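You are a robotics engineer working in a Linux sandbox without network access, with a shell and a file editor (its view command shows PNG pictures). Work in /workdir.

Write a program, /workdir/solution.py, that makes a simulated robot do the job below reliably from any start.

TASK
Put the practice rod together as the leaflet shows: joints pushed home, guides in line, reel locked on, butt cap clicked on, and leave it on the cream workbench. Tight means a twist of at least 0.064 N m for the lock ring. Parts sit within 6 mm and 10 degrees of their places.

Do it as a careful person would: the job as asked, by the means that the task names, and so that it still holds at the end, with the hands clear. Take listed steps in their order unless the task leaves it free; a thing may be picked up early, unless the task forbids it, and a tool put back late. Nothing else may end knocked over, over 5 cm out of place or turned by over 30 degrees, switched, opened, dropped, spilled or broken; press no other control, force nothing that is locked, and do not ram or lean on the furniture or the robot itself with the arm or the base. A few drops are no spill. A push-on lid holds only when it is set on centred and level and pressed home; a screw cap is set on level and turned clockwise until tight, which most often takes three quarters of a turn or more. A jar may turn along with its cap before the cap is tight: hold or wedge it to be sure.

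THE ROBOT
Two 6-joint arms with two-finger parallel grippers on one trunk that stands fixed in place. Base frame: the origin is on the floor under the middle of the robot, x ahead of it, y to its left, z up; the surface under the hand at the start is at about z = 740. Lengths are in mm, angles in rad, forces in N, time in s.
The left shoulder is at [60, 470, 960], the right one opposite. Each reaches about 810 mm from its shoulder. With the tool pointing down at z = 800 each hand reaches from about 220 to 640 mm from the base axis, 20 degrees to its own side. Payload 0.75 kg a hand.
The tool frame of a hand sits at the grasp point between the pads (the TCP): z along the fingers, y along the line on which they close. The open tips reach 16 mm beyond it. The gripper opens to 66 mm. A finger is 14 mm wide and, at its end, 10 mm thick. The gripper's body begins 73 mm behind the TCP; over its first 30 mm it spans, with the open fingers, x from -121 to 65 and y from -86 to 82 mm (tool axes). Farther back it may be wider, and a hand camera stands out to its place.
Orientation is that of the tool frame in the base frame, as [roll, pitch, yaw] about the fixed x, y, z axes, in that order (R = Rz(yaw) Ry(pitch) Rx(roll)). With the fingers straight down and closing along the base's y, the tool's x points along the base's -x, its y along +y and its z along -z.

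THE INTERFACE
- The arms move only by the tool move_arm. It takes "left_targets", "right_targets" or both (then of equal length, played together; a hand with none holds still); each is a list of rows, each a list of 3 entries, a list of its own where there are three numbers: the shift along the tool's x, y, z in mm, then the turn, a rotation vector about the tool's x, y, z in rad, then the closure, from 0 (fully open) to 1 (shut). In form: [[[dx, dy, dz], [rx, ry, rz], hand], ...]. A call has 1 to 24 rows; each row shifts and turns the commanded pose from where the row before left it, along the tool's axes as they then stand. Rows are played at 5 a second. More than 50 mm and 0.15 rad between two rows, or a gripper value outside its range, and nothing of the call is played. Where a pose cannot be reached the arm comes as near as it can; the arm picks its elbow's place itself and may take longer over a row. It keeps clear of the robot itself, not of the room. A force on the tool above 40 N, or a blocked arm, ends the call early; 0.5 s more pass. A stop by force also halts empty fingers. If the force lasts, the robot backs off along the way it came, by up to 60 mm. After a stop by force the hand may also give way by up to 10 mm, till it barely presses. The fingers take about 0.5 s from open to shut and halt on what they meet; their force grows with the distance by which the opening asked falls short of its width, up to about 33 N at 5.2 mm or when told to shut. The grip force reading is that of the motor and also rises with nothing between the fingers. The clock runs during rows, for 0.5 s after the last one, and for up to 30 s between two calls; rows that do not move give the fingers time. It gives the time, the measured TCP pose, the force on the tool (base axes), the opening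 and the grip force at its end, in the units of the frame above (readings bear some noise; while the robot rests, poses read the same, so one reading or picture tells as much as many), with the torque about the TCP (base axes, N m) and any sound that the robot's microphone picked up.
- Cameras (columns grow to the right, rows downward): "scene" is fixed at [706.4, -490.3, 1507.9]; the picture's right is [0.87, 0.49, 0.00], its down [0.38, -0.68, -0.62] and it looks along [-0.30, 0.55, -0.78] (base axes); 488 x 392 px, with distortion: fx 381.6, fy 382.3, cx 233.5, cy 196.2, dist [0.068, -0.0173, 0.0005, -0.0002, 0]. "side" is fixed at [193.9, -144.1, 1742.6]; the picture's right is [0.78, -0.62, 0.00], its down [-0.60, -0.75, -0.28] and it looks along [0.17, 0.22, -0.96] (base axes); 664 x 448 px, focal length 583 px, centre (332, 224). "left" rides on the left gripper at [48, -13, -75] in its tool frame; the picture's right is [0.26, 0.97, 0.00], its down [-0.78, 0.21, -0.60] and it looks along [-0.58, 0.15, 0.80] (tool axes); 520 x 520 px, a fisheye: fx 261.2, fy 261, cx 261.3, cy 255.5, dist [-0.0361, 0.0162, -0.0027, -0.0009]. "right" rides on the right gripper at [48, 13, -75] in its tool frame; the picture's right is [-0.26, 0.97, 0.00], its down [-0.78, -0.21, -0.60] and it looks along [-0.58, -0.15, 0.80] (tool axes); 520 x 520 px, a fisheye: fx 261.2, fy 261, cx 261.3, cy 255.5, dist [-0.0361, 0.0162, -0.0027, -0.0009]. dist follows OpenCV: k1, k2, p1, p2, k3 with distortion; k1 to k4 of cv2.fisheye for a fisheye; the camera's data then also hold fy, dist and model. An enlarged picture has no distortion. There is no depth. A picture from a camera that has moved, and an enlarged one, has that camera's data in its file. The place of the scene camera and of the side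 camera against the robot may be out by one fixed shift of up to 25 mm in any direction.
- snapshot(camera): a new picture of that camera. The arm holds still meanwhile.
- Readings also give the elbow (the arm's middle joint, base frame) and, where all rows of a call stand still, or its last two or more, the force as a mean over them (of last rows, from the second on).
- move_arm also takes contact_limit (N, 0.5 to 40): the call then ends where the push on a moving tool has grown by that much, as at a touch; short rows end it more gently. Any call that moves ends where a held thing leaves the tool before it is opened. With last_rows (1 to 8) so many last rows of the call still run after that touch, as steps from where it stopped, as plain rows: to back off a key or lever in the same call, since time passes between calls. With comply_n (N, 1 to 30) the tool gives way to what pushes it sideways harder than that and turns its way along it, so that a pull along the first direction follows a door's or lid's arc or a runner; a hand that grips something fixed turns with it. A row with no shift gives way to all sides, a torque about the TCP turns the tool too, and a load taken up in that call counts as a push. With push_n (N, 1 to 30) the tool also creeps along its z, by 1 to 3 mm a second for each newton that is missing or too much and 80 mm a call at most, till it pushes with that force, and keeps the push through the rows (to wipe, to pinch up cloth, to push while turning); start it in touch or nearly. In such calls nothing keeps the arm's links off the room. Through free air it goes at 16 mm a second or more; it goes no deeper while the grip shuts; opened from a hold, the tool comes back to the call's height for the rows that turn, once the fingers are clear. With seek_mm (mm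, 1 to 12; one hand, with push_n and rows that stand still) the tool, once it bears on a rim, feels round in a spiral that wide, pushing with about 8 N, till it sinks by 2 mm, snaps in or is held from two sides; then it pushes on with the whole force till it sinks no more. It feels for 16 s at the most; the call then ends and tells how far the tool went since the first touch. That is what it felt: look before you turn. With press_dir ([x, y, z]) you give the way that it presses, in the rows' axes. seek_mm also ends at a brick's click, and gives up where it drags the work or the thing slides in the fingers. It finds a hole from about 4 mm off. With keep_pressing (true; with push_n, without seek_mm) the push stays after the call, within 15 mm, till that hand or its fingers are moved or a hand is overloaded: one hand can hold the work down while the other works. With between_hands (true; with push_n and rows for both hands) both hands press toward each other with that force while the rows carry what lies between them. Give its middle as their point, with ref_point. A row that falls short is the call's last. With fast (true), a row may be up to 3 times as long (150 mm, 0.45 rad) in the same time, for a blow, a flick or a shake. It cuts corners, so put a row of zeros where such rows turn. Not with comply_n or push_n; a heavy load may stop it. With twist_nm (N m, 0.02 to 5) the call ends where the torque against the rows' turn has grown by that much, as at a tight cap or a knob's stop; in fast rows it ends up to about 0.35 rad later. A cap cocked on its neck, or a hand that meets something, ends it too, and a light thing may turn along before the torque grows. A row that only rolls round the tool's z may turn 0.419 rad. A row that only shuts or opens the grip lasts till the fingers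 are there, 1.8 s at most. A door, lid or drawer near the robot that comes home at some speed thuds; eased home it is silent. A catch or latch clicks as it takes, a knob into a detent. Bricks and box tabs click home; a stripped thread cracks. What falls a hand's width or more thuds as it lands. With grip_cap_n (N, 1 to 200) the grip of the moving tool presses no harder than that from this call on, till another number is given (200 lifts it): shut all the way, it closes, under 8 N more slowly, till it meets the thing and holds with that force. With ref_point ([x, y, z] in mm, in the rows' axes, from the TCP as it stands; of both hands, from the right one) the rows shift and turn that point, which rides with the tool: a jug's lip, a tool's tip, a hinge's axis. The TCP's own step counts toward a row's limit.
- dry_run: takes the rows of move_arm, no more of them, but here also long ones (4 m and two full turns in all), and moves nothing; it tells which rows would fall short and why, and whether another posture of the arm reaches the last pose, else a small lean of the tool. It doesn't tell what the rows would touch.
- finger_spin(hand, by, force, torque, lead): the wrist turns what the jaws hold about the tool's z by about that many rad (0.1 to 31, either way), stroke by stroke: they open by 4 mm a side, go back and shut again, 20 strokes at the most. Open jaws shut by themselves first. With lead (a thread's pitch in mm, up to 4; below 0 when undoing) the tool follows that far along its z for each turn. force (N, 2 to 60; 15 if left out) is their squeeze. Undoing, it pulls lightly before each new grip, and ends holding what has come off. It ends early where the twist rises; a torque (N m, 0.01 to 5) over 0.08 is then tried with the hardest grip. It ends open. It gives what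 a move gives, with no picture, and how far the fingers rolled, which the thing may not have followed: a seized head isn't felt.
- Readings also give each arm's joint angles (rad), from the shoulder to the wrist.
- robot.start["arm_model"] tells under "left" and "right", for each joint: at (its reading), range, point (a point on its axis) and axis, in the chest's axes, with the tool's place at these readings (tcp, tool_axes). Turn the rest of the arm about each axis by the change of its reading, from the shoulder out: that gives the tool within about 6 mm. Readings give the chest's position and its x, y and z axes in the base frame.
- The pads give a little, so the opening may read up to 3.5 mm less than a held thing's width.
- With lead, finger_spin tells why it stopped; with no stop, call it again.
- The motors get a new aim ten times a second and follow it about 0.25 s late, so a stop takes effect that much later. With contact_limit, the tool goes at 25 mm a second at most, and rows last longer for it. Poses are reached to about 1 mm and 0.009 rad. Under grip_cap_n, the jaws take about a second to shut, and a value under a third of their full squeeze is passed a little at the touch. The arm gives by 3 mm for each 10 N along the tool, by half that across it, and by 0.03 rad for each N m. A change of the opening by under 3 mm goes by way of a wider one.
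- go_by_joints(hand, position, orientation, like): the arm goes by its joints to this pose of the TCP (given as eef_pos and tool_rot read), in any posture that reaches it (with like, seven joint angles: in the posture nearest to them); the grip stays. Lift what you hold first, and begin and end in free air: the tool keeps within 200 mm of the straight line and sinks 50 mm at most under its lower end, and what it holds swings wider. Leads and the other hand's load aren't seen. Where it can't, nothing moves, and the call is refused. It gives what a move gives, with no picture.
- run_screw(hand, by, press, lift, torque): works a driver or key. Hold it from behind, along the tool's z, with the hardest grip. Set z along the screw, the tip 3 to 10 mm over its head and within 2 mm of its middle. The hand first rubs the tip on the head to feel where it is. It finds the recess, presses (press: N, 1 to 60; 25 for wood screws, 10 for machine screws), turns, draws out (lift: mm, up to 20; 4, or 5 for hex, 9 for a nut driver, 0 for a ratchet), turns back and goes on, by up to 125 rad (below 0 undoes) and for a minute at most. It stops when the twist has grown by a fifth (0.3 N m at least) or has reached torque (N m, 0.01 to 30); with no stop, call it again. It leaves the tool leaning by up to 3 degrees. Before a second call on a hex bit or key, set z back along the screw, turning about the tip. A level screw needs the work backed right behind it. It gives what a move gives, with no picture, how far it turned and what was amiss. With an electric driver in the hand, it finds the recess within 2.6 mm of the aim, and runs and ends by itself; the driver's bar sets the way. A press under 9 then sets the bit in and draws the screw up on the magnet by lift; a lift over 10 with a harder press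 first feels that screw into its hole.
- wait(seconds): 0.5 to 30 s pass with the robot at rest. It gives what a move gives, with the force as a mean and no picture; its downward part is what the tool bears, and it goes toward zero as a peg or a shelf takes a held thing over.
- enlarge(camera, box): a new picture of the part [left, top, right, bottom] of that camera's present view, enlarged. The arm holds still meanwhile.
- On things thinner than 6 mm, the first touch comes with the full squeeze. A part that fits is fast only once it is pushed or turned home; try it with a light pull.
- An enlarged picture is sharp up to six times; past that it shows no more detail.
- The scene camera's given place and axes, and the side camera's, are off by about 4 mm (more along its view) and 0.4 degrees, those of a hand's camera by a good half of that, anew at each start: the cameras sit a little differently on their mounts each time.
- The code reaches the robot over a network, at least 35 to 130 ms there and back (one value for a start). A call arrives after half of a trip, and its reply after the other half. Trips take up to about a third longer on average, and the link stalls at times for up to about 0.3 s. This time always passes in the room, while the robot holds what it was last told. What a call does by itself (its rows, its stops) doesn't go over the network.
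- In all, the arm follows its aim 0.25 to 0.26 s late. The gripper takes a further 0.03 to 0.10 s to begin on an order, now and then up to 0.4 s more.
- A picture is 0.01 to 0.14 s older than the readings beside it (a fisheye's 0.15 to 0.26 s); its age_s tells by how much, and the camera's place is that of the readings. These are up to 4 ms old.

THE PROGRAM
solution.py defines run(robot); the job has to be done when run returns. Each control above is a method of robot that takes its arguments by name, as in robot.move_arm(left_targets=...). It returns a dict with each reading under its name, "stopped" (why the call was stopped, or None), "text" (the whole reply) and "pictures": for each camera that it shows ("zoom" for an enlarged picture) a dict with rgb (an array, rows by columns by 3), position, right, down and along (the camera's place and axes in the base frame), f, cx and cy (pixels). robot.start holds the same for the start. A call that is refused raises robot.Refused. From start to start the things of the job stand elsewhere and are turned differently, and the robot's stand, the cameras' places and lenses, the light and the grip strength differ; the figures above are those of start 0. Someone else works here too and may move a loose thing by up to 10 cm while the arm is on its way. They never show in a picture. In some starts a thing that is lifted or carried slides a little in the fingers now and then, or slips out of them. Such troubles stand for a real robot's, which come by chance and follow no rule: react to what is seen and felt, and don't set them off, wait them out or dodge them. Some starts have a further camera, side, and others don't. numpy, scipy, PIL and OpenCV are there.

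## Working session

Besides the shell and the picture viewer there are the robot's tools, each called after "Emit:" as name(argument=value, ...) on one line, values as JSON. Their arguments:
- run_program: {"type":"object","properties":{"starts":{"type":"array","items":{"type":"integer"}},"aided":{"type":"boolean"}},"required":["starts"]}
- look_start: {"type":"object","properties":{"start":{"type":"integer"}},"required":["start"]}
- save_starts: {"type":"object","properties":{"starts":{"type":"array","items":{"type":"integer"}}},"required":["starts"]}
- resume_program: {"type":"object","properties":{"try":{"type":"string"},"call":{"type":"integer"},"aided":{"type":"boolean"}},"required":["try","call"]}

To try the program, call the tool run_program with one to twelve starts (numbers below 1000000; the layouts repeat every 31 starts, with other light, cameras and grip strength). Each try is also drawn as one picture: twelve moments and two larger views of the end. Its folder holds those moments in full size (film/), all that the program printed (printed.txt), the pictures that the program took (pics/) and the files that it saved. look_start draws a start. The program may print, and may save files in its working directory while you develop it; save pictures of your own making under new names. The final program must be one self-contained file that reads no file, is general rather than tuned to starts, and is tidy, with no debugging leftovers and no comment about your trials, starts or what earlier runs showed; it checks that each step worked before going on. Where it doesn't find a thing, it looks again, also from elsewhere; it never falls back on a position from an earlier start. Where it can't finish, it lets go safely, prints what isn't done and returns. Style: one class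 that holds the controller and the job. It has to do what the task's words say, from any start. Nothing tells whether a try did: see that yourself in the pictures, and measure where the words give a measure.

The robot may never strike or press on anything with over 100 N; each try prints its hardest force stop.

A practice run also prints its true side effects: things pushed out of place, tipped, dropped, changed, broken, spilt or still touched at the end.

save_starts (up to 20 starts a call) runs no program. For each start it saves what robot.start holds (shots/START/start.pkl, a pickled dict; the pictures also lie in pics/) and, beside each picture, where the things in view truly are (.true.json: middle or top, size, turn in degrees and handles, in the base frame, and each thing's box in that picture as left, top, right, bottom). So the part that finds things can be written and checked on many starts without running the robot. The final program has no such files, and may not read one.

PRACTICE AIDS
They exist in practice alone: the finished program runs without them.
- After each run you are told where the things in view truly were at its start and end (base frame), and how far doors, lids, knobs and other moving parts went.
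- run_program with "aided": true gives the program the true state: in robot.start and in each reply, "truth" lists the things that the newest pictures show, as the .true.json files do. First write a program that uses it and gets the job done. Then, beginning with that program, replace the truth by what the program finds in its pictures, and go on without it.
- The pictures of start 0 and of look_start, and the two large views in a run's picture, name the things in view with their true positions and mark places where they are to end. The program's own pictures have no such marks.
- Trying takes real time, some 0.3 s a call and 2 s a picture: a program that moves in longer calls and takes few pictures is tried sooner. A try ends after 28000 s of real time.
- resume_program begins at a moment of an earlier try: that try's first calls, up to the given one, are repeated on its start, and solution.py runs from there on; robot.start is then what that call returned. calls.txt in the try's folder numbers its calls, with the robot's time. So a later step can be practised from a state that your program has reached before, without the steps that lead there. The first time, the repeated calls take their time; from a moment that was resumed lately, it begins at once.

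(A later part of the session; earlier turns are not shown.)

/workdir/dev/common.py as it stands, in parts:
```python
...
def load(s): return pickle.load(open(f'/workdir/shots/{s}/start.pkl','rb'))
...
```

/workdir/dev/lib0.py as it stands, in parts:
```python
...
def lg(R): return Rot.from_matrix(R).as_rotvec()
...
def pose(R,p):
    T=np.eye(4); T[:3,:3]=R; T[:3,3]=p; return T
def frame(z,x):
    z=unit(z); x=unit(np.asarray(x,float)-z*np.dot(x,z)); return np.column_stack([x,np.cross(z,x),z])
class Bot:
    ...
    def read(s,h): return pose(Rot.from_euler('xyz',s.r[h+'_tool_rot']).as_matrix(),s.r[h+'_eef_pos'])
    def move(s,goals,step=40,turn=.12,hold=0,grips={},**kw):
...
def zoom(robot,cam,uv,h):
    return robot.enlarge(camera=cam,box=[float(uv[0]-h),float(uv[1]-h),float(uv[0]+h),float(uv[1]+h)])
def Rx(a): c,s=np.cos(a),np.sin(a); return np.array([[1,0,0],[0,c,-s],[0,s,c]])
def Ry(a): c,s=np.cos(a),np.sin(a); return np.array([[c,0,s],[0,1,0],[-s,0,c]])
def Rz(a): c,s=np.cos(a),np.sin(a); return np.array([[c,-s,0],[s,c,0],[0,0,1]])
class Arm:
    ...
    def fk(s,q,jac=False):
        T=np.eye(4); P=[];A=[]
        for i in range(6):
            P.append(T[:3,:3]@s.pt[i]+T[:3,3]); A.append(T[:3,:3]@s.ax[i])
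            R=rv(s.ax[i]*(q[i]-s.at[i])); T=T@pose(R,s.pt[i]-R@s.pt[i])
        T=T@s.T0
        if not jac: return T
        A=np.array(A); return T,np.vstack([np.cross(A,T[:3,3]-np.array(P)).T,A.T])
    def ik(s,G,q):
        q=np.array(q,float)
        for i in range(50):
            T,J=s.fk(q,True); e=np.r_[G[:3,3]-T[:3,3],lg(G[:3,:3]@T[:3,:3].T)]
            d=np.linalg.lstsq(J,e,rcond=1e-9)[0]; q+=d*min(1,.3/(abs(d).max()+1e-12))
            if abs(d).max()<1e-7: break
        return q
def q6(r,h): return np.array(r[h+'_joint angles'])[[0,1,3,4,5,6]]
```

Emit:
run_program(starts=[0,4], aided=true)

```text
start 0: the program ran to its end; ended at 113 s after 117 calls; force stops 0; side effects: none; picture: runs/007_start0/film.png
truly, at the start (base frame, mm): cream workbench top [525.0, -20.0, 740.0], turned -90.0 degrees; red-banded rod section middle [388.0, 137.0, 764.0], turned -57.0 degrees; yellow-banded rod section middle [335.0, 105.0, 764.0], turned 118.0 degrees; green-banded rod section middle [447.0, 168.0, 765.0], turned -61.0 degrees; blue-banded rod section middle [362.0, 120.0, 758.0], turned 30.0 degrees; white-banded rod section middle [427.0, 157.0, 766.0], turned 121.0 degrees; cork-gripped butt section middle [570.0, -181.0, 766.0], turned -88.0 degrees; small fly reel middle [468.0, -103.0, 758.0], turned 153.0 degrees; lock ring middle [570.0, 69.0, 748.0], turned 116.0 degrees; butt cap middle [418.0, -268.0, 750.0], turned 110.0 degrees; section rest middle [391.0, 137.0, 754.0], turned -60.0 degrees; blue small fly reel spool middle [461.0, -106.0, 775.0], turned to 0.0 degrees (shut 0.0, open 360.0); blue small fly reel drag knob middle [461.0, -104.0, 743.0], turned to 0.0 degrees (shut 0.0, open 300.0); grip rest middle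 [569.0, -171.0, 752.0], turned -88.0 degrees; leaflet middle [733.0, -76.0, 873.0], turned -94.0 degrees
truly, at the end (base frame, mm): cream workbench top [525.0, -20.0, 740.0], turned -90.0 degrees; red-banded rod section middle [388.0, 137.0, 764.0], turned -57.0 degrees; yellow-banded rod section middle [335.0, 105.0, 764.0], turned 118.0 degrees; green-banded rod section middle [447.0, 168.0, 765.0], turned -61.0 degrees; blue-banded rod section middle [362.0, 120.0, 758.0], turned 30.0 degrees; white-banded rod section middle [427.0, 157.0, 766.0], turned 121.0 degrees; cork-gripped butt section middle [570.0, -181.0, 766.0], turned -88.0 degrees; small fly reel middle [468.0, -103.0, 758.0], turned 153.0 degrees; lock ring middle [570.0, 69.0, 748.0], turned 116.0 degrees; butt cap middle [418.0, -268.0, 750.0], turned 110.0 degrees; section rest middle [391.0, 137.0, 754.0], turned -60.0 degrees; blue small fly reel spool middle [461.0, -106.0, 775.0], turned to 0.0 degrees (shut 0.0, open 360.0); grip rest middle [569.0, -171.0, 752.0], turned -88.0 degrees; leaflet middle [733.0, -76.0, 873.0], turned -94.0 degrees
truly, parts that move: blue small fly reel spool turns from 0 (shut) to 360 (open) degrees: 0 at the start, 0 to 0 on the way, 0 at the end; blue small fly reel drag knob turns from 0 (shut) to 300 (open) degrees: 0 at the start, 0 to 0 on the way, 0 at the end

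start 4: the program ran to its end; ended at 114 s after 117 calls; force stops 0; side effects: none; picture: runs/007_start4/film.png
truly, at the start (base frame, mm): cream workbench top [525.0, 30.0, 740.0], turned -90.0 degrees; red-banded rod section middle [401.0, 310.0, 764.0], turned -95.0 degrees; yellow-banded rod section middle [340.0, 316.0, 764.0], turned 80.0 degrees; green-banded rod section middle [467.0, 298.0, 765.0], turned -98.0 degrees; blue-banded rod section middle [370.0, 312.0, 758.0], turned -8.0 degrees; white-banded rod section middle [445.0, 301.0, 766.0], turned 83.0 degrees; cork-gripped butt section middle [551.0, -153.0, 766.0], turned -94.0 degrees; small fly reel middle [382.0, -2.0, 758.0], turned -177.0 degrees; lock ring middle [411.0, -102.0, 748.0], turned -175.0 degrees; butt cap middle [335.0, -197.0, 750.0], turned 73.0 degrees; blue small fly reel spool middle [378.0, -7.0, 775.0], turned to 0.0 degrees (shut 0.0, open 360.0); blue small fly reel drag knob middle [377.0, -6.0, 743.0], turned to 0.0 degrees (shut 0.0, open 300.0); section rest middle [404.0, 307.0, 754.0], turned -98.0 degrees; grip rest middle [552.0, -143.0, 752.0], turned -94.0 degrees
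truly, at the end (base frame, mm): cream workbench top [525.0, 30.0, 740.0], turned -90.0 degrees; red-banded rod section middle [401.0, 310.0, 764.0], turned -95.0 degrees; yellow-banded rod section middle [340.0, 316.0, 764.0], turned 80.0 degrees; green-banded rod section middle [467.0, 298.0, 765.0], turned -98.0 degrees; blue-banded rod section middle [370.0, 312.0, 758.0], turned -8.0 degrees; white-banded rod section middle [445.0, 301.0, 766.0], turned 83.0 degrees; cork-gripped butt section middle [551.0, -153.0, 766.0], turned -94.0 degrees; small fly reel middle [382.0, -2.0, 758.0], turned -177.0 degrees; lock ring middle [411.0, -102.0, 748.0], turned -175.0 degrees; butt cap middle [335.0, -197.0, 750.0], turned 73.0 degrees; blue small fly reel spool middle [378.0, -7.0, 775.0], turned to 0.0 degrees (shut 0.0, open 360.0); blue small fly reel drag knob middle [377.0, -6.0, 743.0], turned to 0.0 degrees (shut 0.0, open 300.0); section rest middle [404.0, 307.0, 754.0], turned -98.0 degrees; grip rest middle [552.0, -143.0, 752.0], turned -94.0 degrees; leaflet middle [727.0, 46.0, 873.0], turned -82.0 degrees
truly, parts that move: blue small fly reel spool turns from 0 (shut) to 360 (open) degrees: 0 at the start, 0 to 0 on the way, 0 at the end; blue small fly reel drag knob turns from 0 (shut) to 300 (open) degrees: 0 at the start, 0 to 0 on the way, 0 at the end
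```

```bash
cd /workdir/dev; ls ../runs ../runs/007*; python3 - <<'E'
from common import *
np.set_printoptions(precision=1)
import glob
for run in ['007','008']:
    log=pickle.load(open(glob.glob(f'../runs/{run}*/log.pkl')[0],'rb'))
    A=Arm(log[0][1]['arm_model']['left']); E=[];Tq=[]
    for tag,r,cmd in log:
        q=q6(r,'left'); T,J=A.fk(q,True); Rd=pose(Rot.from_euler('xyz',r['left_tool_rot']).as_matrix(),r['left_eef_pos'])
        qr=A.ik(Rd,q); qc=A.ik(cmd['left'],q)
        tau=J.T@np.r_[np.array(r['left_force'])/1000,r['left_moment']]
        E.append(qc-qr);Tq.append(tau)
        if run=='007' and tag in('view','j4','j3'): print(tag,(qr-q)*1000 if tag=='view' else '', 'cmd-read',(qc-qr)*1000, (qr*1000)%100 if tag!='view' else '')
    E=np.array(E);Tq=np.array(Tq)
    for j in range(6):
        k=np.polyfit(E[:,j],Tq[:,j],1); print(j,k.round(3).tolist(),round(np.std(Tq[:,j]-np.polyval(k,E[:,j]))/abs(k[0])*1000,2))
E
```

```text
../runs:
003_start0
004_start2
005_start0
006_start0
007_start0
007_start4

../runs/007_start0:
calls.txt
film
film.png
log.pkl
pics
printed.txt
solution.py

../runs/007_start4:
calls.txt
film
film.png
log.pkl
pics
printed.txt
solution.py
view [ 2.  -2.2  5.  -3.  -3.9  4.6] cmd-read [-0.7 15.5  1.8  6.7 -5.1 -7.5] 
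view [-0.2  0.2  1.7  1.1 -3.  -2.6] cmd-read [-2.1  9.6 -2.7  4.5 -8.7 -8. ] 
view [-0.  -0.8 -2.1  0.3  2.1 -0.4] cmd-read [ 2.4  8.1  0.7  9.7 -3.  -2.8] 
view [-1.7 -0.3 -2.4  1.2  0.7 -2.8] cmd-read [ 2.6  6.   3.5  2.8 -3.2  7.3] 
view [-2.9 -1.6  1.2  2.8  0.1 -3. ] cmd-read [-0.3  9.6  8.5  0.6  0.3 -1.8] 
view [-0.8  2.4 -1.5 -5.9  2.7  5.2] cmd-read [  3.6 -21.9  13.1  27.6  -8.4 -28. ] 
view [-0.9  0.8 -2.7  1.3  0.5 -0. ] cmd-read [-3.5  7.4  0.3  0.4  2.3 -2. ] 
view [ 1.  -1.8  1.3 -0.5 -1.5  1. ] cmd-read [ 1.3  6.7 -0.3 -1.1  1.5 -4.8] 
view [ 0.6  1.7 -3.   1.8  2.6 -1.3] cmd-read [  1.  -28.2   6.2   3.3   1.4  -2.9] 
view [-3.9 -0.6 -1.3  0.5  1.5 -5.8] cmd-read [  2.1 -17.4   3.8   6.3  -0.7  -3.8] 
view [-4.8 -0.8 -1.3 -0.1  3.2 -3.8] cmd-read [ 4.1 12.3 -2.3  1.2 -0.1 -2.2] 
view [-2.  -0.7 -0.3 -1.3 -1.1 -2.6] cmd-read [ 3.7 10.1 -4.8  4.1  4.2  0.4] 
view [ 0.   0.2 -1.9  0.7  2.   1.1] cmd-read [-1.9  7.8 -1.5  2.8  3.4  1.3] 
view [ 1.1 -3.3  5.4  2.2 -2.3  0.9] cmd-read [  3.5 -20.8  -4.9   2.5   0.7   3.2] 
view [-1.1 -0.1  0.1  2.7 -1.   0. ] cmd-read [  2.4 -21.6   8.8   2.9  -3.   -1. ] 
j3  cmd-read [ 0.5 -4.2  6.9  7.3 -6.4  2.9] [90.4  4.1 55.6 19.6 28.8 16.5]
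j3  cmd-read [-0.2 -4.7  7.6 11.5 -7.6 -2.6] [91.1  4.6 54.9 17.3 30.  22.1]
j3  cmd-read [ 0.4 -5.2  7.6 11.9 -8.5 -2.3] [90.5  5.1 54.8 19.  30.9 21.8]
j3  cmd-read [ 0.3 -5.6  7.7 14.6 -8.9 -2.7] [90.7  5.5 54.7 18.2 31.3 22.1]
j3  cmd-read [ 0.2 -6.7  6.7 15.2 -7.9 -3.9] [90.7  6.6 55.7 19.7 30.3 23.4]
j3  cmd-read [ 0.  -6.6  6.2 17.2 -7.4 -4.1] [90.9  6.5 56.2 19.7 29.9 23.5]
j3  cmd-read [ 0.2 -8.   4.5  8.3 -5.  -0.9] [90.7  7.9 57.9 30.6 27.4 20.3]
j3  cmd-read [-0.2 -8.9  5.6 10.4 -5.1 -1.3] [91.1  8.7 56.9 30.5 27.5 20.8]
j3  cmd-read [-0.3 -8.5  4.7 12.3 -4.5 -1.3] [91.2  8.4 57.8 30.5 26.9 20.7]
j3  cmd-read [-0.1 -8.4  3.9 14.3 -3.8 -1. ] [91.   8.3 58.6 30.6 26.2 20.5]
j3  cmd-read [-0.2 -8.1  2.9 12.2 -3.2 -1. ] [91.1  8.  59.5 30.6 25.7 20.4]
j3  cmd-read [ 1.3 -7.2  2.2 10.  -3.6  0.6] [89.6  7.  60.3 30.9 26.  18.9]
j3  cmd-read [ 1.5 -7.   1.6  8.  -3.2  0.8] [89.4  6.9 60.9 30.9 25.6 18.7]
j3  cmd-read [ 1.6 -6.9  1.   5.9 -2.7  1. ] [89.3  6.7 61.4 31.  25.2 18.5]
j3  cmd-read [-0.2 -5.  -3.2  9.3 -1.3 -1.8] [91.1  4.9 65.6 25.6 23.8 21.3]
j3  cmd-read [-0.3 -5.1 -2.4  7.4 -2.1 -2.1] [91.2  4.9 64.9 25.5 24.5 21.5]
j3  cmd-read [-1.2 -4.3 -3.4  7.9  0.1 -3. ] [92.1  4.2 65.8 23.  22.4 22.5]
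j3  cmd-read [-1.2 -4.6 -2.4  5.9 -0.5 -3.1] [92.1  4.5 64.9 23.  22.9 22.5]
j3  cmd-read [ 1.  -4.3 -1.7  6.4 -2.3 -0.2] [90.   4.2 64.1 20.5 24.7 19.6]
j3  cmd-read [ 1.  -4.7 -0.7  4.4 -2.8 -0.2] [89.9  4.5 63.2 20.4 25.3 19.7]
j3  cmd-read [ 1.3 -4.4  1.3  8.2 -2.  -2.6] [89.6  4.2 61.1 14.6 24.4 22.1]
j3  cmd-read [ 1.2 -7.3  5.2 10.3 -2.3  0.4] [89.7  7.2 57.2 10.6 24.7 19.1]
j3  cmd-read [ 1.2 -7.3  5.2  8.3 -2.3  0.4] [89.7  7.2 57.2 10.6 24.7 19.1]
j3  cmd-read [ 1.2 -7.3  5.2  6.3 -2.3  0.4] [89.7  7.2 57.2 10.6 24.7 19.1]
j3  cmd-read [ 1.4 -7.2  4.6  8.2 -1.9  0.6] [89.6  7.1 57.8 10.6 24.3 18.9]
j3  cmd-read [ 1.4 -7.2  4.6 10.2 -1.9  0.6] [89.6  7.1 57.8 10.6 24.3 18.9]
j3  cmd-read [ 1.4 -7.2  4.6 12.2 -1.9  0.6] [89.6  7.1 57.8 10.6 24.3 18.9]
j3  cmd-read [ 0.4 -7.   4.1 14.7 -1.2 -2.5] [90.5  6.9 58.4 10.2 23.6 21.9]
j4  cmd-read [ 0.4 -7.   4.1 14.7  0.8 -2.5] [90.5  6.9 58.4 10.2 23.6 21.9]
j4  cmd-read [ 0.3 -6.8  3.7 14.7  3.  -2.6] [90.6  6.7 58.7 10.2 23.4 22.1]
j4  cmd-read [-0.4 -7.7  4.9 16.3  3.2 -4. ] [91.4  7.5 57.5  8.6 25.3 23.4]
j4  cmd-read [ 0.8 -8.3  4.5 14.6  4.8 -3. ] [90.2  8.1 57.9 10.3 25.6 22.4]
j4  cmd-read [ 0.3 -8.3  1.8 14.2 -1.2 -1. ] [90.7  8.2 60.7 10.7 33.6 20.4]
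j4  cmd-read [ 0.1 -8.   1.6 14.2  0.7 -1.2] [90.8  7.8 60.8 10.6 33.8 20.6]
j4  cmd-read [ 0.1 -8.   1.6 14.2  2.7 -1.2] [90.8  7.8 60.8 10.6 33.8 20.6]
j4  cmd-read [ 0.7 -8.3  2.2 12.5  3.   0.2] [90.2  8.2 60.2 12.4 35.4 19.3]
j4  cmd-read [ 0.7 -8.   1.3 12.5  5.6  0.2] [90.2  7.8 61.1 12.4 34.8 19.2]
j4  cmd-read [ 0.8 -7.7  0.9 12.4  7.7  0.4] [90.1  7.6 61.6 12.4 34.7 19.1]
j4  cmd-read [ 0.9 -8.2  1.5 12.3  4.2  0.5] [90.1  8.1 60.9 12.5 36.2 19. ]
j4  cmd-read [ 0.9 -8.3  1.3 12.3  2.5  0.5] [90.1  8.2 61.1 12.6 35.9 18.9]
j4  cmd-read [ 1.  -8.   1.1 12.3  0.4  0.6] [89.9  7.9 61.4 12.6 36.1 18.8]
j4  cmd-read [ 1.5 -8.6  2.1 10.6 -3.4  1.8] [89.4  8.5 60.4 14.3 37.8 17.6]
j4  cmd-read [-2.4 -6.1  3.6 12.5 -8.1 -5.2] [93.3  5.9 58.8 12.4 40.5 24.6]
j4  cmd-read [ -2.4  -6.1   3.6  12.5 -10.1  -5.2] [93.3  5.9 58.8 12.4 40.5 24.6]
j4  cmd-read [ -2.2  -6.3   3.9  12.5 -12.2  -5. ] [93.1  6.1 58.5 12.4 40.7 24.5]
j4  cmd-read [ -2.2  -6.6   4.9  12.5 -14.8  -5.1] [93.1  6.5 57.6 12.4 41.2 24.5]
j4  cmd-read [ 3.1 -6.6  4.5  6.6 -7.9  4.5] [87.8  6.4 57.9 18.3 32.3 14.9]
j4  cmd-read [ 3.7 -5.7  2.6  5.  -7.4  5.9] [87.3  5.6 59.8 19.9 29.8 13.6]
j4  cmd-read [ 3.8 -5.9  2.9  5.  -9.5  6. ] [87.1  5.8 59.5 19.9 29.9 13.4]
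j4  cmd-read [  3.2  -5.2   1.3   8.1 -10.7   4.1] [87.8  5.1 61.1 16.7 29.1 15.3]
j4  cmd-read [  2.1  -5.    1.5  10.7 -12.3   1.9] [88.8  4.9 61.  14.2 28.8 17.5]
j4  cmd-read [ 0.6 -7.2  5.2 14.4 -2.6 -6.3] [90.3  7.1 57.2 10.5 17.  25.7]
j4  cmd-read [ 0.9 -7.6  5.7 12.1 -1.2 -6.1] [90.   7.5 56.7 12.8 17.6 25.5]
j4  cmd-read [ 1.2 -7.   3.4 11.1  1.8 -5.2] [89.8  6.9 59.  13.8 16.6 24.6]
j4  cmd-read [ 0.5 -7.8  1.9 11.8  2.7 -6.8] [90.4  7.7 60.5 13.1 17.8 26.3]
j4  cmd-read [ 0.6 -7.5  1.5 11.8  4.8 -6.7] [90.3  7.4 60.9 13.1 17.6 26.1]
0 [-30.23, 0.065] 10.16
1 [2.405, -0.006] 306.05
2 [-182.818, 0.389] 8.56
3 [3.617, -0.046] 37.01
4 [-30.372, 0.074] 29.05
5 [-1.509, -0.012] 23.07Traceback (most recent call last):
  File "<stdin>", line 5, in <module>
IndexError: list index out of range
```

```bash
cd /workdir/dev; python3 - <<'E'
from common import *
np.set_printoptions(precision=1)
import glob
for run in ['007_start0','007_start4']:
    log=pickle.load(open(glob.glob(f'../runs/{run}/log.pkl')[0],'rb'))
    A=Arm(log[0][1]['arm_model']['left']); E=[];Tq=[];N=[]
    for n,(tag,r,cmd) in enumerate(log):
        q=q6(r,'left'); T,J=A.fk(q,True); Rd=pose(Rot.from_euler('xyz',r['left_tool_rot']).as_matrix(),r['left_eef_pos'])
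        qc=A.ik(cmd['left'],q)
        tau=J.T@np.r_[np.array(r['left_force'])/1000,r['left_moment']]
        N.append(np.r_[Rd[:3,3]-T[:3,3],1000*lg(Rd[:3,:3]@T[:3,:3].T)])
        if tag[0]=='j': E.append(qc-q);Tq.append(tau)
        if run=='007_start0' and (tag=='j4' or (tag in('j3','j5') and n%2==0)): print(tag, 'cmd-read',(qc-q)*1000, (q*1000%100).round().astype(int),(tau*100).round().astype(int))
    E=np.array(E);Tq=np.array(Tq);N=np.array(N); print('pose-fk',N.mean(0),N.std(0))
    for j in range(6):
        k=np.polyfit(E[:,j],Tq[:,j],1); print(j,k.round(3).tolist(),round(np.std(Tq[:,j]-np.polyval(k,E[:,j]))/abs(k[0])*1000,2))
E
```

```text
j3 cmd-read [ 0.1 -4.  -1.9  8.6  1.8 -2.3] [94 43 63 29 27 19] [ -53 -119 -290  -11 -147   -6]
j3 cmd-read [ 0.1 -4.  -1.9 12.6  2.8 -4.3] [94 43 63 29 26 21] [ -39  -90 -156  -16  -62   -8]
j3 cmd-read [ 0.1 -4.  -2.9  4.6  2.8  0.7] [94 43 64 41 26 16] [ 27   5 -16   7 -14  -1]
j3 cmd-read [ 0.1 -4.  -1.9  8.6  2.8  0.7] [94 43 63 41 26 16] [22 36 53 -3 18 -3]
j3 cmd-read [ 0.1 -4.  -2.9 12.6  2.8 -2.3] [94 43 64 41 26 19] [ -12 -124 -302    2 -156   -7]
j3 cmd-read [-0.9 -3.  -4.9  4.6  4.8 -6.3] [95 42 66 45 24 23] [  25 -112 -237   19 -115   -2]
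j3 cmd-read [-0.9 -3.  -6.9  0.6  4.8 -4.3] [95 42 68 45 24 21] [ 15   4 -33  10 -28  -1]
j3 cmd-read [-0.9 -3.  -4.9  0.6  4.8 -4.3] [95 42 66 41 24 21] [-23 -13 -43   5 -13   4]
j3 cmd-read [-0.9 -3.  -6.9 -0.4  4.8 -4.3] [95 42 68 38 24 21] [   9  -53 -100   18  -38    3]
j3 cmd-read [ 0.1 -3.  -4.9  2.6  4.8 -4.3] [94 42 66 31 24 21] [10  1 -8 13  6  2]
j3 cmd-read [ 0.1 -3.  -4.9  2.6  4.8 -4.3] [94 42 66 27 24 21] [-12 -11 -21   2   4   2]
j3 cmd-read [ 0.1 -3.  -6.9  1.6  4.8 -4.3] [94 42 68 24 24 21] [  5 -40 -48  11  -6   3]
j3 cmd-read [ 0.1 -3.  -6.9  5.6  4.8 -4.3] [94 42 68 24 24 21] [ -30  -88 -137    6  -50    4]
j3 cmd-read [ 0.1 -3.  -6.9  7.6  6.8 -4.3] [94 42 68 26 22 21] [ -9  71 139 -21  72  -6]
j4 cmd-read [ 0.1 -3.  -6.9  7.6  8.8 -4.3] [94 42 68 26 22 21] [  8  63  18  -9 -21  -5]
j4 cmd-read [ 0.1 -3.  -6.9  7.6  3.8 -4.3] [94 42 68 26 29 21] [ 11 144 303 -20 143  -3]
j4 cmd-read [ 0.1 -3.  -4.9  7.6  5.8 -4.3] [94 42 66 26 29 21] [ 5 23 31 -6  2 -2]
j4 cmd-read [ 0.1 -3.  -4.9  7.6  7.8 -4.3] [94 42 66 26 29 21] [32 34 58 -3 20 -5]
j4 cmd-read [ 0.1 -3.  -4.9  7.6  4.8 -4.3] [94 42 66 26 34 21] [ 24  76 175  -7  78  -2]
j4 cmd-read [ 0.1 -3.  -4.9  7.6  6.8 -4.3] [94 42 66 26 34 21] [-58  66 142 -35  56  -1]
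j4 cmd-read [ 0.1 -3.  -4.9  7.6  8.8 -4.3] [94 42 66 26 34 21] [ 40 -29 -72  14 -51   0]
j4 cmd-read [ 0.1 -3.  -4.9  7.6  4.8 -4.3] [94 42 66 26 40 21] [ -3  68 131 -16  45  -3]
j4 cmd-read [ 0.1 -3.  -4.9  7.6  6.8 -4.3] [94 42 66 26 40 21] [-43   1 -57 -28 -56  -9]
j4 cmd-read [ 0.1 -3.  -4.9  7.6  5.8 -4.3] [94 42 66 26 43 21] [-54  87 134 -35  42   0]
j4 cmd-read [ 0.1 -3.  -4.9  7.6 -1.2 -4.3] [94 42 66 26 48 21] [ 31 107 234 -10 108  -1]
j4 cmd-read [ 0.1 -3.  -2.9  7.6 -3.2 -4.3] [94 42 64 26 48 21] [  0 145 252 -21 102  -2]
j4 cmd-read [ 0.1 -3.  -2.9  4.6 -0.2 -2.3] [94 42 64 29 43 19] [ 31  -1 -17   3  11  -2]
j4 cmd-read [ 0.1 -3.  -2.9  2.6 -2.2 -2.3] [94 42 64 31 43 19] [ 47  38 100   6  69  -1]
j4 cmd-read [ 0.1 -3.  -2.9  2.6 -4.2 -2.3] [94 42 64 31 43 19] [19  2 55 -2 52  0]
j4 cmd-read [ 0.1 -3.  -2.9  2.6 -6.2 -2.3] [94 42 64 31 43 19] [ 57 169 364  -7 198   0]
j4 cmd-read [ 0.1 -3.  -1.9  4.6  0.8 -2.3] [94 42 63 29 34 19] [-57  16 -47 -14 -23   0]
j4 cmd-read [ 0.1 -3.  -1.9  4.6 -1.2 -2.3] [94 42 63 29 34 19] [-20 -74 -91   7 -16   1]
j4 cmd-read [ 0.1 -3.  -1.9  4.6 -3.2 -2.3] [94 42 63 29 34 19] [-27 -25 -44   1  -5   3]
j4 cmd-read [ 0.1 -3.  -1.9  4.6 -5.2 -2.3] [94 42 63 29 34 19] [  4  53 139  -1  83   3]
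j4 cmd-read [ 0.1 -3.  -1.9  4.6 -7.2 -2.3] [94 42 63 29 34 19] [ 45 137 377   1 219   2]
j4 cmd-read [ 0.1 -3.  -1.9  6.6 -1.2 -2.3] [94 42 63 27 26 19] [-36 -50 -75   0 -15   3]
j4 cmd-read [ 0.1 -3.  -1.9  6.6 -3.2 -2.3] [94 42 63 27 26 19] [-33  39  69 -13  50  -2]
j4 cmd-read [ 0.1 -3.  -1.9  7.6 -5.2 -2.3] [94 42 63 26 26 19] [ 4 49 89  4 59  3]
j4 cmd-read [ 0.1 -3.  -1.9  7.6 -3.2 -2.3] [94 42 63 26 26 19] [ 21 -26  14  13  38   2]
j4 cmd-read [ 0.1 -3.  -1.9  7.6  0.8 -2.3] [94 42 63 26 24 19] [ -16  -86 -159    9  -63    1]
j4 cmd-read [ 0.1 -3.  -1.9  7.6  2.8 -2.3] [94 42 63 26 24 19] [ 21 -37 -99  19 -38   3]
j4 cmd-read [ 0.1 -3.  -1.9  7.6  2.8 -2.3] [94 42 63 26 26 19] [ 23  44 107   0  43   0]
j5 cmd-read [ 0.1 -3.  -1.9  7.6  1.8  1.7] [94 42 63 26 27 19] [32 73 68 -1 -1 -2]
j5 cmd-read [ 0.1 -3.  -1.9  6.6  1.8  3.7] [94 42 63 27 27 21] [   4  -94 -270    6 -143   -7]
j5 cmd-read [ 0.1 -3.  -2.9  6.6  4.8  7.7] [94 42 64 27 24 21] [  25 -109 -177   11  -63   -4]
j5 cmd-read [ 0.1 -3.  -2.9  6.6  2.8  6.7] [94 42 64 27 26 26] [25 59 94 -4 24 -6]
j5 cmd-read [ 0.1 -3.  -2.9  4.6  4.8  8.7] [94 42 64 29 24 28] [ -32  -79 -167  -12  -71   -5]
j5 cmd-read [ 0.1 -3.  -4.9  4.6  4.8  3.7] [94 42 66 29 24 29] [ 27  -6 -15   1  -3  -7]
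j5 cmd-read [ 0.1 -3.  -4.9  4.6  4.8 -0.3] [94 42 66 29 24 29] [ 25   1 -19   0 -10  -7]
j5 cmd-read [ 0.1 -3.  -4.9  2.6  4.8 -4.3] [94 42 66 31 24 29] [ -9 -68 -84  -7 -28  -4]
j5 cmd-read [ 0.1 -3.  -4.9  6.6  4.8 -5.3] [94 42 66 27 24 26] [ -6 -57 -93  13 -36   7]
j5 cmd-read [ 0.1 -3.  -4.9  6.6  4.8 -9.3] [94 42 66 27 24 26] [  4  89 165  -2  85   1]
j5 cmd-read [  0.1  -3.   -4.9   6.6   4.8 -13.3] [94 42 66 27 24 26] [ -5 -47 -51  12 -10   6]
j5 cmd-read [ 0.1 -3.  -4.9  2.6  4.8 -8.3] [94 42 66 31 24 17] [ 16   2 -11   1 -13  -3]
j5 cmd-read [ 0.1 -3.  -4.9  2.6  4.8 -4.3] [94 42 66 31 24 17] [ 43  -6 -33  13 -25   0]
j5 cmd-read [ 0.1 -3.  -4.9  2.6  4.8 -0.3] [94 42 66 31 24 17] [ -2 -41 -46  -5 -19  -4]
pose-fk [ 0.1 -0.  -0.2  0.1  0.1 -0.3] [0.6 0.6 0.6 1.6 1.1 1.3]
0 [-18.259, -0.006] 15.93
1 [516.382, 1.517] 1.35
2 [-122.014, -0.667] 11.9
3 [-15.906, 0.07] 7.11
4 [-78.161, 0.174] 8.58
5 [-5.095, -0.026] 6.38
pose-fk [ 0.  -0.   0.1 -0.7  0.  -0.1] [0.7 0.4 0.6 1.3 1.3 1.2]
0 [16.883, 0.054] 16.94
1 [-59.381, -0.484] 12.5
2 [-168.269, 0.245] 8.75
3 [-10.157, 0.116] 10.48
4 [-81.911, -0.111] 7.79
5 [-3.489, -0.022] 9.64
```

```bash
cd /workdir
cat >> dev/lib0.py <<'E'
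def play(b,paths,**kw):
    rows={}
    for h,Ts in paths.items():
        rows[h]=[]
        for T in Ts:
            A=b.cmd[h]; rows[h].append([(A[:3,:3].T@(T[:3,3]-A[:3,3])).tolist(),lg(A[:3,:3].T@T[:3,:3]).tolist(),b.grip[h]]); b.cmd[h]=T.copy()
    b.r=b.robot.move_arm(**{h+'_targets':r for h,r in rows.items()},**kw)
    if b.r['stopped']: print('STOP',b.r['stopped'])
E
cat > dev/e4.py <<'E'
import pickle
def run(robot):
    b=Bot(robot); log=[]; rng=np.random.default_rng(0)
    A={h:Arm(robot.start['arm_model'][h]) for h in b.cmd}
    for h in A: b.cmd[h]=A[h].fk(A[h].at)
    Z=np.array([0,0,1.])
    G={'left':pose(frame(-Z,[0,-1,0])@Ry(.2),[350,130,900]),'right':pose(frame([1,0,-.3],[0,1,0]),[370,-130,950])}
    b.move(G,hold=2)
    q0={h:A[h].ik(G[h],q6(b.r,h)) for h in A}; print(q0,b.r['text'])
    S=np.array([.7,1.5,1,1,1,1])
    modes={'j1':[-25,0],'j3':[-25,-25,-16,-8,0],'j6':[-24,-24,-20,-16,-12,-8,-4,0],
      'osc1':[30,-25,20,-16,12,-9,6,-3,0],'osc2':[24,24,-20,-20,16,16,-13,-13,10,10,-8,-8,6,6,-4,-4,0],
      'osc3':list(np.linspace(24,2,20)*(-1)**np.arange(20))+[0],
      'c2':[-15,-15,-7,0],'c6':[-15,-15,-12.5,-10,-7.5,-5,-2.5,0]}
    for name,seq in modes.items():
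        for k in range(8):
            q={h:q0[h]+rng.uniform(-.004,.004,6) for h in A}
            if name[0]=='c': paths={h:[A[h].fk(q[h])@pose(np.eye(3),[a,0,0]) for a in seq+[0]] for h in A}
            else: paths={h:[A[h].fk(q[h]+S*a/1000) for a in seq+[0]] for h in A}
            play(b,paths)
            log.append((name,q,{h:q6(b.r,h) for h in A}))
            if name in('j3','osc1','c6'): zoom(robot,'left',[260,150],60)
    pickle.dump((robot.start['arm_model'],log),open('log.pkl','wb'))
E
cat dev/lib0.py dev/e4.py > solution.py
```

```text
(no output)
```

Emit:
run_program(starts=[0])

```text
start 0: the program crashed; ended at 48 s after 34 calls; force stops 0; side effects: none; picture: runs/008_start0/film.png
truly, at the start (base frame, mm): cream workbench top [525.0, -20.0, 740.0], turned -90.0 degrees; red-banded rod section middle [388.0, 137.0, 764.0], turned -57.0 degrees; yellow-banded rod section middle [335.0, 105.0, 764.0], turned 118.0 degrees; green-banded rod section middle [447.0, 168.0, 765.0], turned -61.0 degrees; blue-banded rod section middle [362.0, 120.0, 758.0], turned 30.0 degrees; white-banded rod section middle [427.0, 157.0, 766.0], turned 121.0 degrees; cork-gripped butt section middle [570.0, -181.0, 766.0], turned -88.0 degrees; small fly reel middle [468.0, -103.0, 758.0], turned 153.0 degrees; lock ring middle [570.0, 69.0, 748.0], turned 116.0 degrees; butt cap middle [418.0, -268.0, 750.0], turned 110.0 degrees; section rest middle [391.0, 137.0, 754.0], turned -60.0 degrees; blue small fly reel spool middle [461.0, -106.0, 775.0], turned to 0.0 degrees (shut 0.0, open 360.0); blue small fly reel drag knob middle [461.0, -104.0, 743.0], turned to 0.0 degrees (shut 0.0, open 300.0); grip rest middle [569.0, -171.0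, 752.0], turned -88.0 degrees; leaflet middle [733.0, -76.0, 873.0], turned -94.0 degrees
truly, at the end (base frame, mm): cream workbench top [525.0, -20.0, 740.0], turned -90.0 degrees; red-banded rod section middle [388.0, 137.0, 764.0], turned -57.0 degrees; yellow-banded rod section middle [335.0, 105.0, 764.0], turned 118.0 degrees; green-banded rod section middle [447.0, 168.0, 765.0], turned -61.0 degrees; blue-banded rod section middle [362.0, 120.0, 758.0], turned 30.0 degrees; white-banded rod section middle [427.0, 157.0, 766.0], turned 121.0 degrees; cork-gripped butt section middle [570.0, -181.0, 766.0], turned -88.0 degrees; small fly reel middle [468.0, -103.0, 758.0], turned 153.0 degrees; lock ring middle [570.0, 69.0, 748.0], turned 116.0 degrees; butt cap middle [418.0, -268.0, 750.0], turned 110.0 degrees; section rest middle [391.0, 137.0, 754.0], turned -60.0 degrees; blue small fly reel spool middle [461.0, -106.0, 775.0], turned to 0.0 degrees (shut 0.0, open 360.0); blue small fly reel drag knob middle [461.0, -104.0, 743.0], turned to 0.0 degrees (shut 0.0, open 300.0); grip rest middle [569.0, -171.0, 752.0], turned -88.0 degrees; leaflet middle [733.0, -76.0, 873.0], turned -94.0 degrees
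truly, parts that move: blue small fly reel spool turns from 0 (shut) to 360 (open) degrees: 0 at the start, 0 to 0 on the way, 0 at the end; blue small fly reel drag knob turns from 0 (shut) to 300 (open) degrees: 0 at the start, 0 to 0 on the way, 0 at the end
{'left': array([0.8 , 0.31, 1.72, 0.17, 0.98, 2.29]), 'right': array([ 1.23,  0.33,  2.05, -1.61,  1.13,  3.91])} clock: 3.2
left_eef_pos: [354.8, 150.6, 924.3]
left_tool_rot: [-3.106, -0.158, -1.946]
left_force: [0.2, 0.3, 2.2]
left_moment: [0.21, 0.22, -0.09]
left_width: 65.9
left_grasp_force: 0.1
left_joint angles: [0.766, 0.269, 0.0, 1.686, 0.148, 1.098, 1.901]
left_elbow: [160.3, 374.8, 1233.9]
right_eef_pos: [364.5, -118.7, 975.3]
right_tool_rot: [2.203, 0.208, 2.006]
right_force: [1.5, 1.6, 3.6]
right_moment: [0.15, 0.16, 0.13]
right_width: 66.0
right_grasp_force: 0.0
right_joint angles: [1.121, 0.094, 0.0, 2.046, -1.258, 0.688, 3.06]
right_elbow: [96.7, -390.8, 1252.2]
right hand out of reach, approached as far as the arm can: row 13 (row 13: joint 6 at its end (1 is at the shoulder); short by 5.0 mm and 0.122 rad)
left joints allow a turn about the tool's z of: [4.887, -1.047]
right joints allow a turn about the tool's z of: [0.0, -6.109]
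chest position: [-0.4, 1.0, 961.1]
chest axes: [[1.0, 0.0, 0.0], [0.0, 1.0, 0.0], [0.0, 0.0, 1.0]]
Traceback (most recent call last):
  File "solution.py", line 107, in run
    play(b,paths)
    ~~~~^^^^^^^^^
  File "solution.py", line 86, in play
    b.r=b.robot.move_arm(**{h+'_targets':r for h,r in rows.items()},**kw)
        ~~~~~~~~~~~~~~~~^^^^^^^^^^^^^^^^^^^^^^^^^^^^^^^^^^^^^^^^^^^^^^^^^
Refused: row 2 steps farther than a row can; nothing moved
```

```bash
cd /workdir/dev; python3 - <<'E'
from common import *
np.set_printoptions(precision=1)
m,log=pickle.load(open(glob.glob(f'../runs/008*/log.pkl')[0],'rb'))
for h in ('left','right'):
  A=Arm(m[h])
  for name in dict.fromkeys(l[0] for l in log):
    E=np.array([l[2][h]-l[1][h] for l in log if l[0]==name])*1000
    P=np.array([A.fk(l[2][h])[:3,3]-A.fk(l[1][h])[:3,3] for l in log if l[0]==name])
    print(h,name,E.mean(0),E.std(0),P.mean(0),P.std(0))
E
```

```text
Traceback (most recent call last):
  File "<stdin>", line 3, in <module>
IndexError: list index out of range
```

```bash
cd /workdir; cat >> dev/lib0.py <<'E'
def iks(A,G):
    """all joint solutions within range (elbow up), from seeds"""
    side=np.sign(A.pt[0][1]); w=G[:3,3]-199.8*G[:3,2]-A.pt[1]; r=np.hypot(w[0],w[1]); d=np.hypot(r,w[2])
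    if d>604: return []
    psi=np.arctan2(w[1],w[0]); a=np.arccos((305.85**2+d*d-300**2)/(2*305.85*d)); e=np.arccos((305.85**2+300**2-d*d)/(2*305.85*300))
    q1=np.pi/2-np.arctan2(w[2],r)-a-.19595; q2=np.pi-e+.19595
    M=(Rz(psi)@Ry(q1+q2-np.pi/2)).T@G[:3,:3]; z=M[:,2]; out=[]
    for sg in(1,-1):
        q4=sg*np.arccos(np.clip(z[0],-1,1)); ro=np.arctan2(sg*z[1],-sg*z[2])
        N=(Rx(ro)@Ry(q4)).T@M; sp=np.arctan2(-N[1,0],N[2,0])
        q=np.array([-side*psi,q1,q2,-side*ro,q4,-side*sp])
        if (q>A.rng[:,0]).all() and (q<A.rng[:,1]).all(): out.append(q)
    return out
def jmove(b,A,goal,hold=1,**kw):
    q0={h:A[h].ik(b.cmd[h],q6(b.r,h)) for h in goal}
    n=int(np.ceil(max(max(abs(goal[h]-q0[h]).sum()/.14,abs(goal[h]-q0[h])[:3].sum()/.07) for h in goal)))+1
    P={h:[A[h].fk(q0[h]+(goal[h]-q0[h])*min(1,k/n)) for k in range(1,n+1+hold)] for h in goal}
    for i in range(0,n+hold,24): play(b,{h:P[h][i:i+24] for h in P},**kw)
E
cd dev; python3 - <<'E'
from common import *
log=pickle.load(open('../runs/007_start0/log.pkl','rb'))
for h in('left','right'):
    A=Arm(log[0][1]['arm_model'][h])
    for q in ([.7,.3,1.5,.4,1.,.5],[.9,.1,1.9,-1.4,.7,-2.5]):
        print(h,q,iks(A,A.fk(np.array(q))))
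E
cd ..; python3 - <<'E'
s=open('dev/e4.py').read()
s=s.replace("""    b.move(G,hold=2)
    q0={h:A[h].ik(G[h],q6(b.r,h)) for h in A}; print(q0,b.r['text'])
""","""    q0={h:min(iks(A[h],G[h]),key=lambda q:abs(q[3])) for h in A}; jmove(b,A,q0); print(q0,b.r['text'])
""").replace("S=np.array([.7,1.5,1,1,1,1])","S=np.array([.5,1.3,-.8,1,1,-.8])").replace("'osc1':[30,-25,20","'osc1':[24,-22,20")
open('dev/e4.py','w').write(s)
E
cat dev/lib0.py dev/e4.py > solution.py
```

```text
left [0.7, 0.3, 1.5, 0.4, 1.0, 0.5] [array([ 0.7 ,  0.3 ,  1.5 ,  0.4 ,  1.  , -2.64]), array([ 0.7 ,  0.3 ,  1.5 , -2.74, -1.  ,  0.5 ])]
left [0.9, 0.1, 1.9, -1.4, 0.7, -2.5] [array([ 0.9 ,  0.1 ,  1.9 , -1.4 ,  0.7 ,  0.64]), array([ 0.9 ,  0.1 ,  1.9 ,  1.74, -0.7 , -2.5 ])]
right [0.7, 0.3, 1.5, 0.4, 1.0, 0.5] [array([ 0.7 ,  0.3 ,  1.5 ,  0.4 ,  1.  , -2.64]), array([ 0.7 ,  0.3 ,  1.5 , -2.74, -1.  ,  0.5 ])]
right [0.9, 0.1, 1.9, -1.4, 0.7, -2.5] [array([ 0.9 ,  0.1 ,  1.9 , -1.4 ,  0.7 ,  0.64]), array([ 0.9 ,  0.1 ,  1.9 ,  1.74, -0.7 , -2.5 ])]
```

```bash
cd /workdir; sed -i 's/sp=np.arctan2(-N\[1,0\],N\[2,0\])/sp=np.arctan2(N[1,0],-N[2,0])/' dev/lib0.py; cat dev/lib0.py dev/e4.py > solution.py
cat > dev/a4.py <<'E'
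from common import *
np.set_printoptions(precision=1)
m,log=pickle.load(open(sorted(glob.glob(f'../runs/*/log.pkl'))[-1],'rb'))
for h in ('left','right'):
  A=Arm(m[h])
  for name in dict.fromkeys(l[0] for l in log):
    E=np.array([l[2][h]-l[1][h] for l in log if l[0]==name])*1000
    P=np.array([A.fk(l[2][h])[:3,3]-A.fk(l[1][h])[:3,3] for l in log if l[0]==name])
    print(h,name,E.mean(0),E.std(0),P.mean(0),P.std(0))
E
```

```text
(no output)
```

Emit:
run_program(starts=[0])

```text
start 0: the program ran to its end; ended at 183 s after 90 calls; force stops 0; side effects: none; picture: runs/009_start0/film.png
truly, at the start (base frame, mm): cream workbench top [525.0, -20.0, 740.0], turned -90.0 degrees; red-banded rod section middle [388.0, 137.0, 764.0], turned -57.0 degrees; yellow-banded rod section middle [335.0, 105.0, 764.0], turned 118.0 degrees; green-banded rod section middle [447.0, 168.0, 765.0], turned -61.0 degrees; blue-banded rod section middle [362.0, 120.0, 758.0], turned 30.0 degrees; white-banded rod section middle [427.0, 157.0, 766.0], turned 121.0 degrees; cork-gripped butt section middle [570.0, -181.0, 766.0], turned -88.0 degrees; small fly reel middle [468.0, -103.0, 758.0], turned 153.0 degrees; lock ring middle [570.0, 69.0, 748.0], turned 116.0 degrees; butt cap middle [418.0, -268.0, 750.0], turned 110.0 degrees; section rest middle [391.0, 137.0, 754.0], turned -60.0 degrees; blue small fly reel spool middle [461.0, -106.0, 775.0], turned to 0.0 degrees (shut 0.0, open 360.0); blue small fly reel drag knob middle [461.0, -104.0, 743.0], turned to 0.0 degrees (shut 0.0, open 300.0); grip rest middle [569.0, -171.0, 752.0], turned -88.0 degrees; leaflet middle [733.0, -76.0, 873.0], turned -94.0 degrees
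truly, at the end (base frame, mm): cream workbench top [525.0, -20.0, 740.0], turned -90.0 degrees; red-banded rod section middle [388.0, 137.0, 764.0], turned -57.0 degrees; yellow-banded rod section middle [335.0, 105.0, 764.0], turned 118.0 degrees; green-banded rod section middle [447.0, 168.0, 765.0], turned -61.0 degrees; blue-banded rod section middle [362.0, 120.0, 758.0], turned 30.0 degrees; white-banded rod section middle [427.0, 157.0, 766.0], turned 121.0 degrees; cork-gripped butt section middle [570.0, -181.0, 766.0], turned -88.0 degrees; small fly reel middle [468.0, -103.0, 758.0], turned 153.0 degrees; lock ring middle [570.0, 69.0, 748.0], turned 116.0 degrees; butt cap middle [418.0, -268.0, 750.0], turned 110.0 degrees; section rest middle [391.0, 137.0, 754.0], turned -60.0 degrees; blue small fly reel spool middle [461.0, -106.0, 775.0], turned to 0.0 degrees (shut 0.0, open 360.0); blue small fly reel drag knob middle [461.0, -104.0, 743.0], turned to 0.0 degrees (shut 0.0, open 300.0); grip rest middle [569.0, -171.0, 752.0], turned -88.0 degrees; leaflet middle [733.0, -76.0, 873.0], turned -94.0 degrees
truly, parts that move: blue small fly reel spool turns from 0 (shut) to 360 (open) degrees: 0 at the start, 0 to 0 on the way, 0 at the end; blue small fly reel drag knob turns from 0 (shut) to 300 (open) degrees: 0 at the start, 0 to 0 on the way, 0 at the end
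{'left': array([0.8 , 0.31, 1.72, 0.17, 0.98, 2.29]), 'right': array([ 1.24,  0.33,  2.05,  1.54, -1.13,  0.77])} clock: 9.8
left_eef_pos: [353.9, 129.1, 907.5]
left_tool_rot: [-3.128, -0.21, -1.577]
left_force: [1.2, -1.0, 5.8]
left_moment: [0.21, 0.26, -0.04]
left_width: 65.9
left_grasp_force: 0.1
left_joint angles: [0.801, 0.297, 0.0, 1.71, 0.164, 0.979, 2.288]
left_elbow: [161.7, 365.7, 1226.6]
right_eef_pos: [372.9, -127.8, 943.7]
right_tool_rot: [1.867, 0.008, 1.569]
right_force: [4.5, 8.7, -5.1]
right_moment: [0.05, 0.13, 0.24]
right_width: 66.0
right_grasp_force: 0.0
right_joint angles: [1.232, 0.351, 0.0, 2.039, 1.538, -1.129, 0.766]
right_elbow: [113.2, -320.2, 1222.5]
left joints allow a turn about the tool's z of: [5.236, -0.698]
right joints allow a turn about the tool's z of: [2.269, -3.84]
chest position: [-0.4, 1.0, 961.1]
chest axes: [[1.0, 0.0, 0.0], [0.0, 1.0, 0.0], [0.0, 0.0, 1.0]]
```

```bash
cd /workdir/dev; python3 a4.py
```

```text
left j1 [ -1.8 -11.9   7.3  -5.8  -5.1   4.9] [1.2 2.5 1.5 2.3 3.  1.8] [0.8 1.8 3.1] [1.  0.6 1.3]
left j3 [-0.2 -7.6  7.3 -7.7 -4.9  7.4] [1.3 2.2 2.7 3.  3.5 3.6] [0.3 1.8 1.2] [0.4 0.4 1.2]
left j6 [-2.8 -8.2  4.5 -4.  -1.4  5.1] [1.1 2.1 1.9 1.3 1.8 1.8] [0.9 1.8 2.3] [0.2 0.4 0.8]
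left osc1 [-2.5  7.9 -8.  -0.4  5.8 -0.1] [1.9 1.8 2.6 1.8 3.  2.5] [ 1.5 -0.  -1.3] [0.8 0.7 1.2]
left osc2 [-2.9  8.5 -7.2 -0.6  4.2 -0.5] [1.4 2.7 2.1 1.4 2.2 2. ] [ 1.7  0.1 -1.8] [0.9 0.8 1.2]
left osc3 [-1.7 11.3 -9.8 -1.2  5.1  0.5] [1.  1.4 1.2 2.1 2.2 2.5] [ 1.7 -0.5 -2.3] [0.7 0.4 0.8]
left c2 [-3.6  5.6 -0.5  1.5  1.4 -0.7] [1.8 2.4 2.5 3.5 2.6 2.7] [ 0.7  1.2 -2.4] [0.5 0.6 0.8]
left c6 [-4.1  0.7 -1.6  2.6  2.2 -2.5] [1.2 3.1 2.9 1.4 2.5 2.4] [1.1 0.8 0.2] [0.4 0.4 1.2]
right j1 [-3.8 -2.7  4.5 -6.4 -6.5  8. ] [2.  2.3 1.1 2.  3.  4.6] [ 1.4 -2.5  1.6] [0.6 0.5 0.9]
right j3 [ -2.9 -11.8   6.6  -2.7  -6.1   5.2] [0.9 1.7 2.6 2.8 1.8 2.7] [ 0.8 -3.1  4.3] [0.3 0.5 0.6]
right j6 [-3.6 -8.6  4.4 -4.2 -6.5 10.1] [2.3 1.5 1.3 1.7 3.  2. ] [ 1.2 -2.6  3.8] [0.7 0.2 0.8]
right osc1 [-2.8 10.9 -3.6 -4.4 -0.1  8.5] [1.7 1.3 1.8 2.4 1.8 1.6] [ 1.4  0.5 -3.1] [0.7 0.9 1. ]
right osc2 [-2.6 13.  -4.2 -3.8 -0.2  8.8] [0.9 3.  4.  2.7 1.3 2.9] [ 1.4  0.6 -3.9] [0.3 1.1 1. ]
right osc3 [-3.6 16.2 -3.9 -3.6  1.9 12.2] [0.6 1.3 1.6 1.9 2.4 1.7] [ 1.6  0.4 -5.6] [0.3 0.4 0.9]
right c2 [-4.6 -3.9  3.6 -6.6  6.3 14.3] [1.1 2.1 1.7 3.1 2.  4.1] [ 1.3 -0.6  0.7] [0.5 0.4 0.7]
right c6 [-5.9 -3.8  4.6 -8.1  4.7 16.5] [1.6 1.7 2.4 2.1 1.9 2.2] [ 1.7 -1.3  0.8] [0.6 0.3 0.8]
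```

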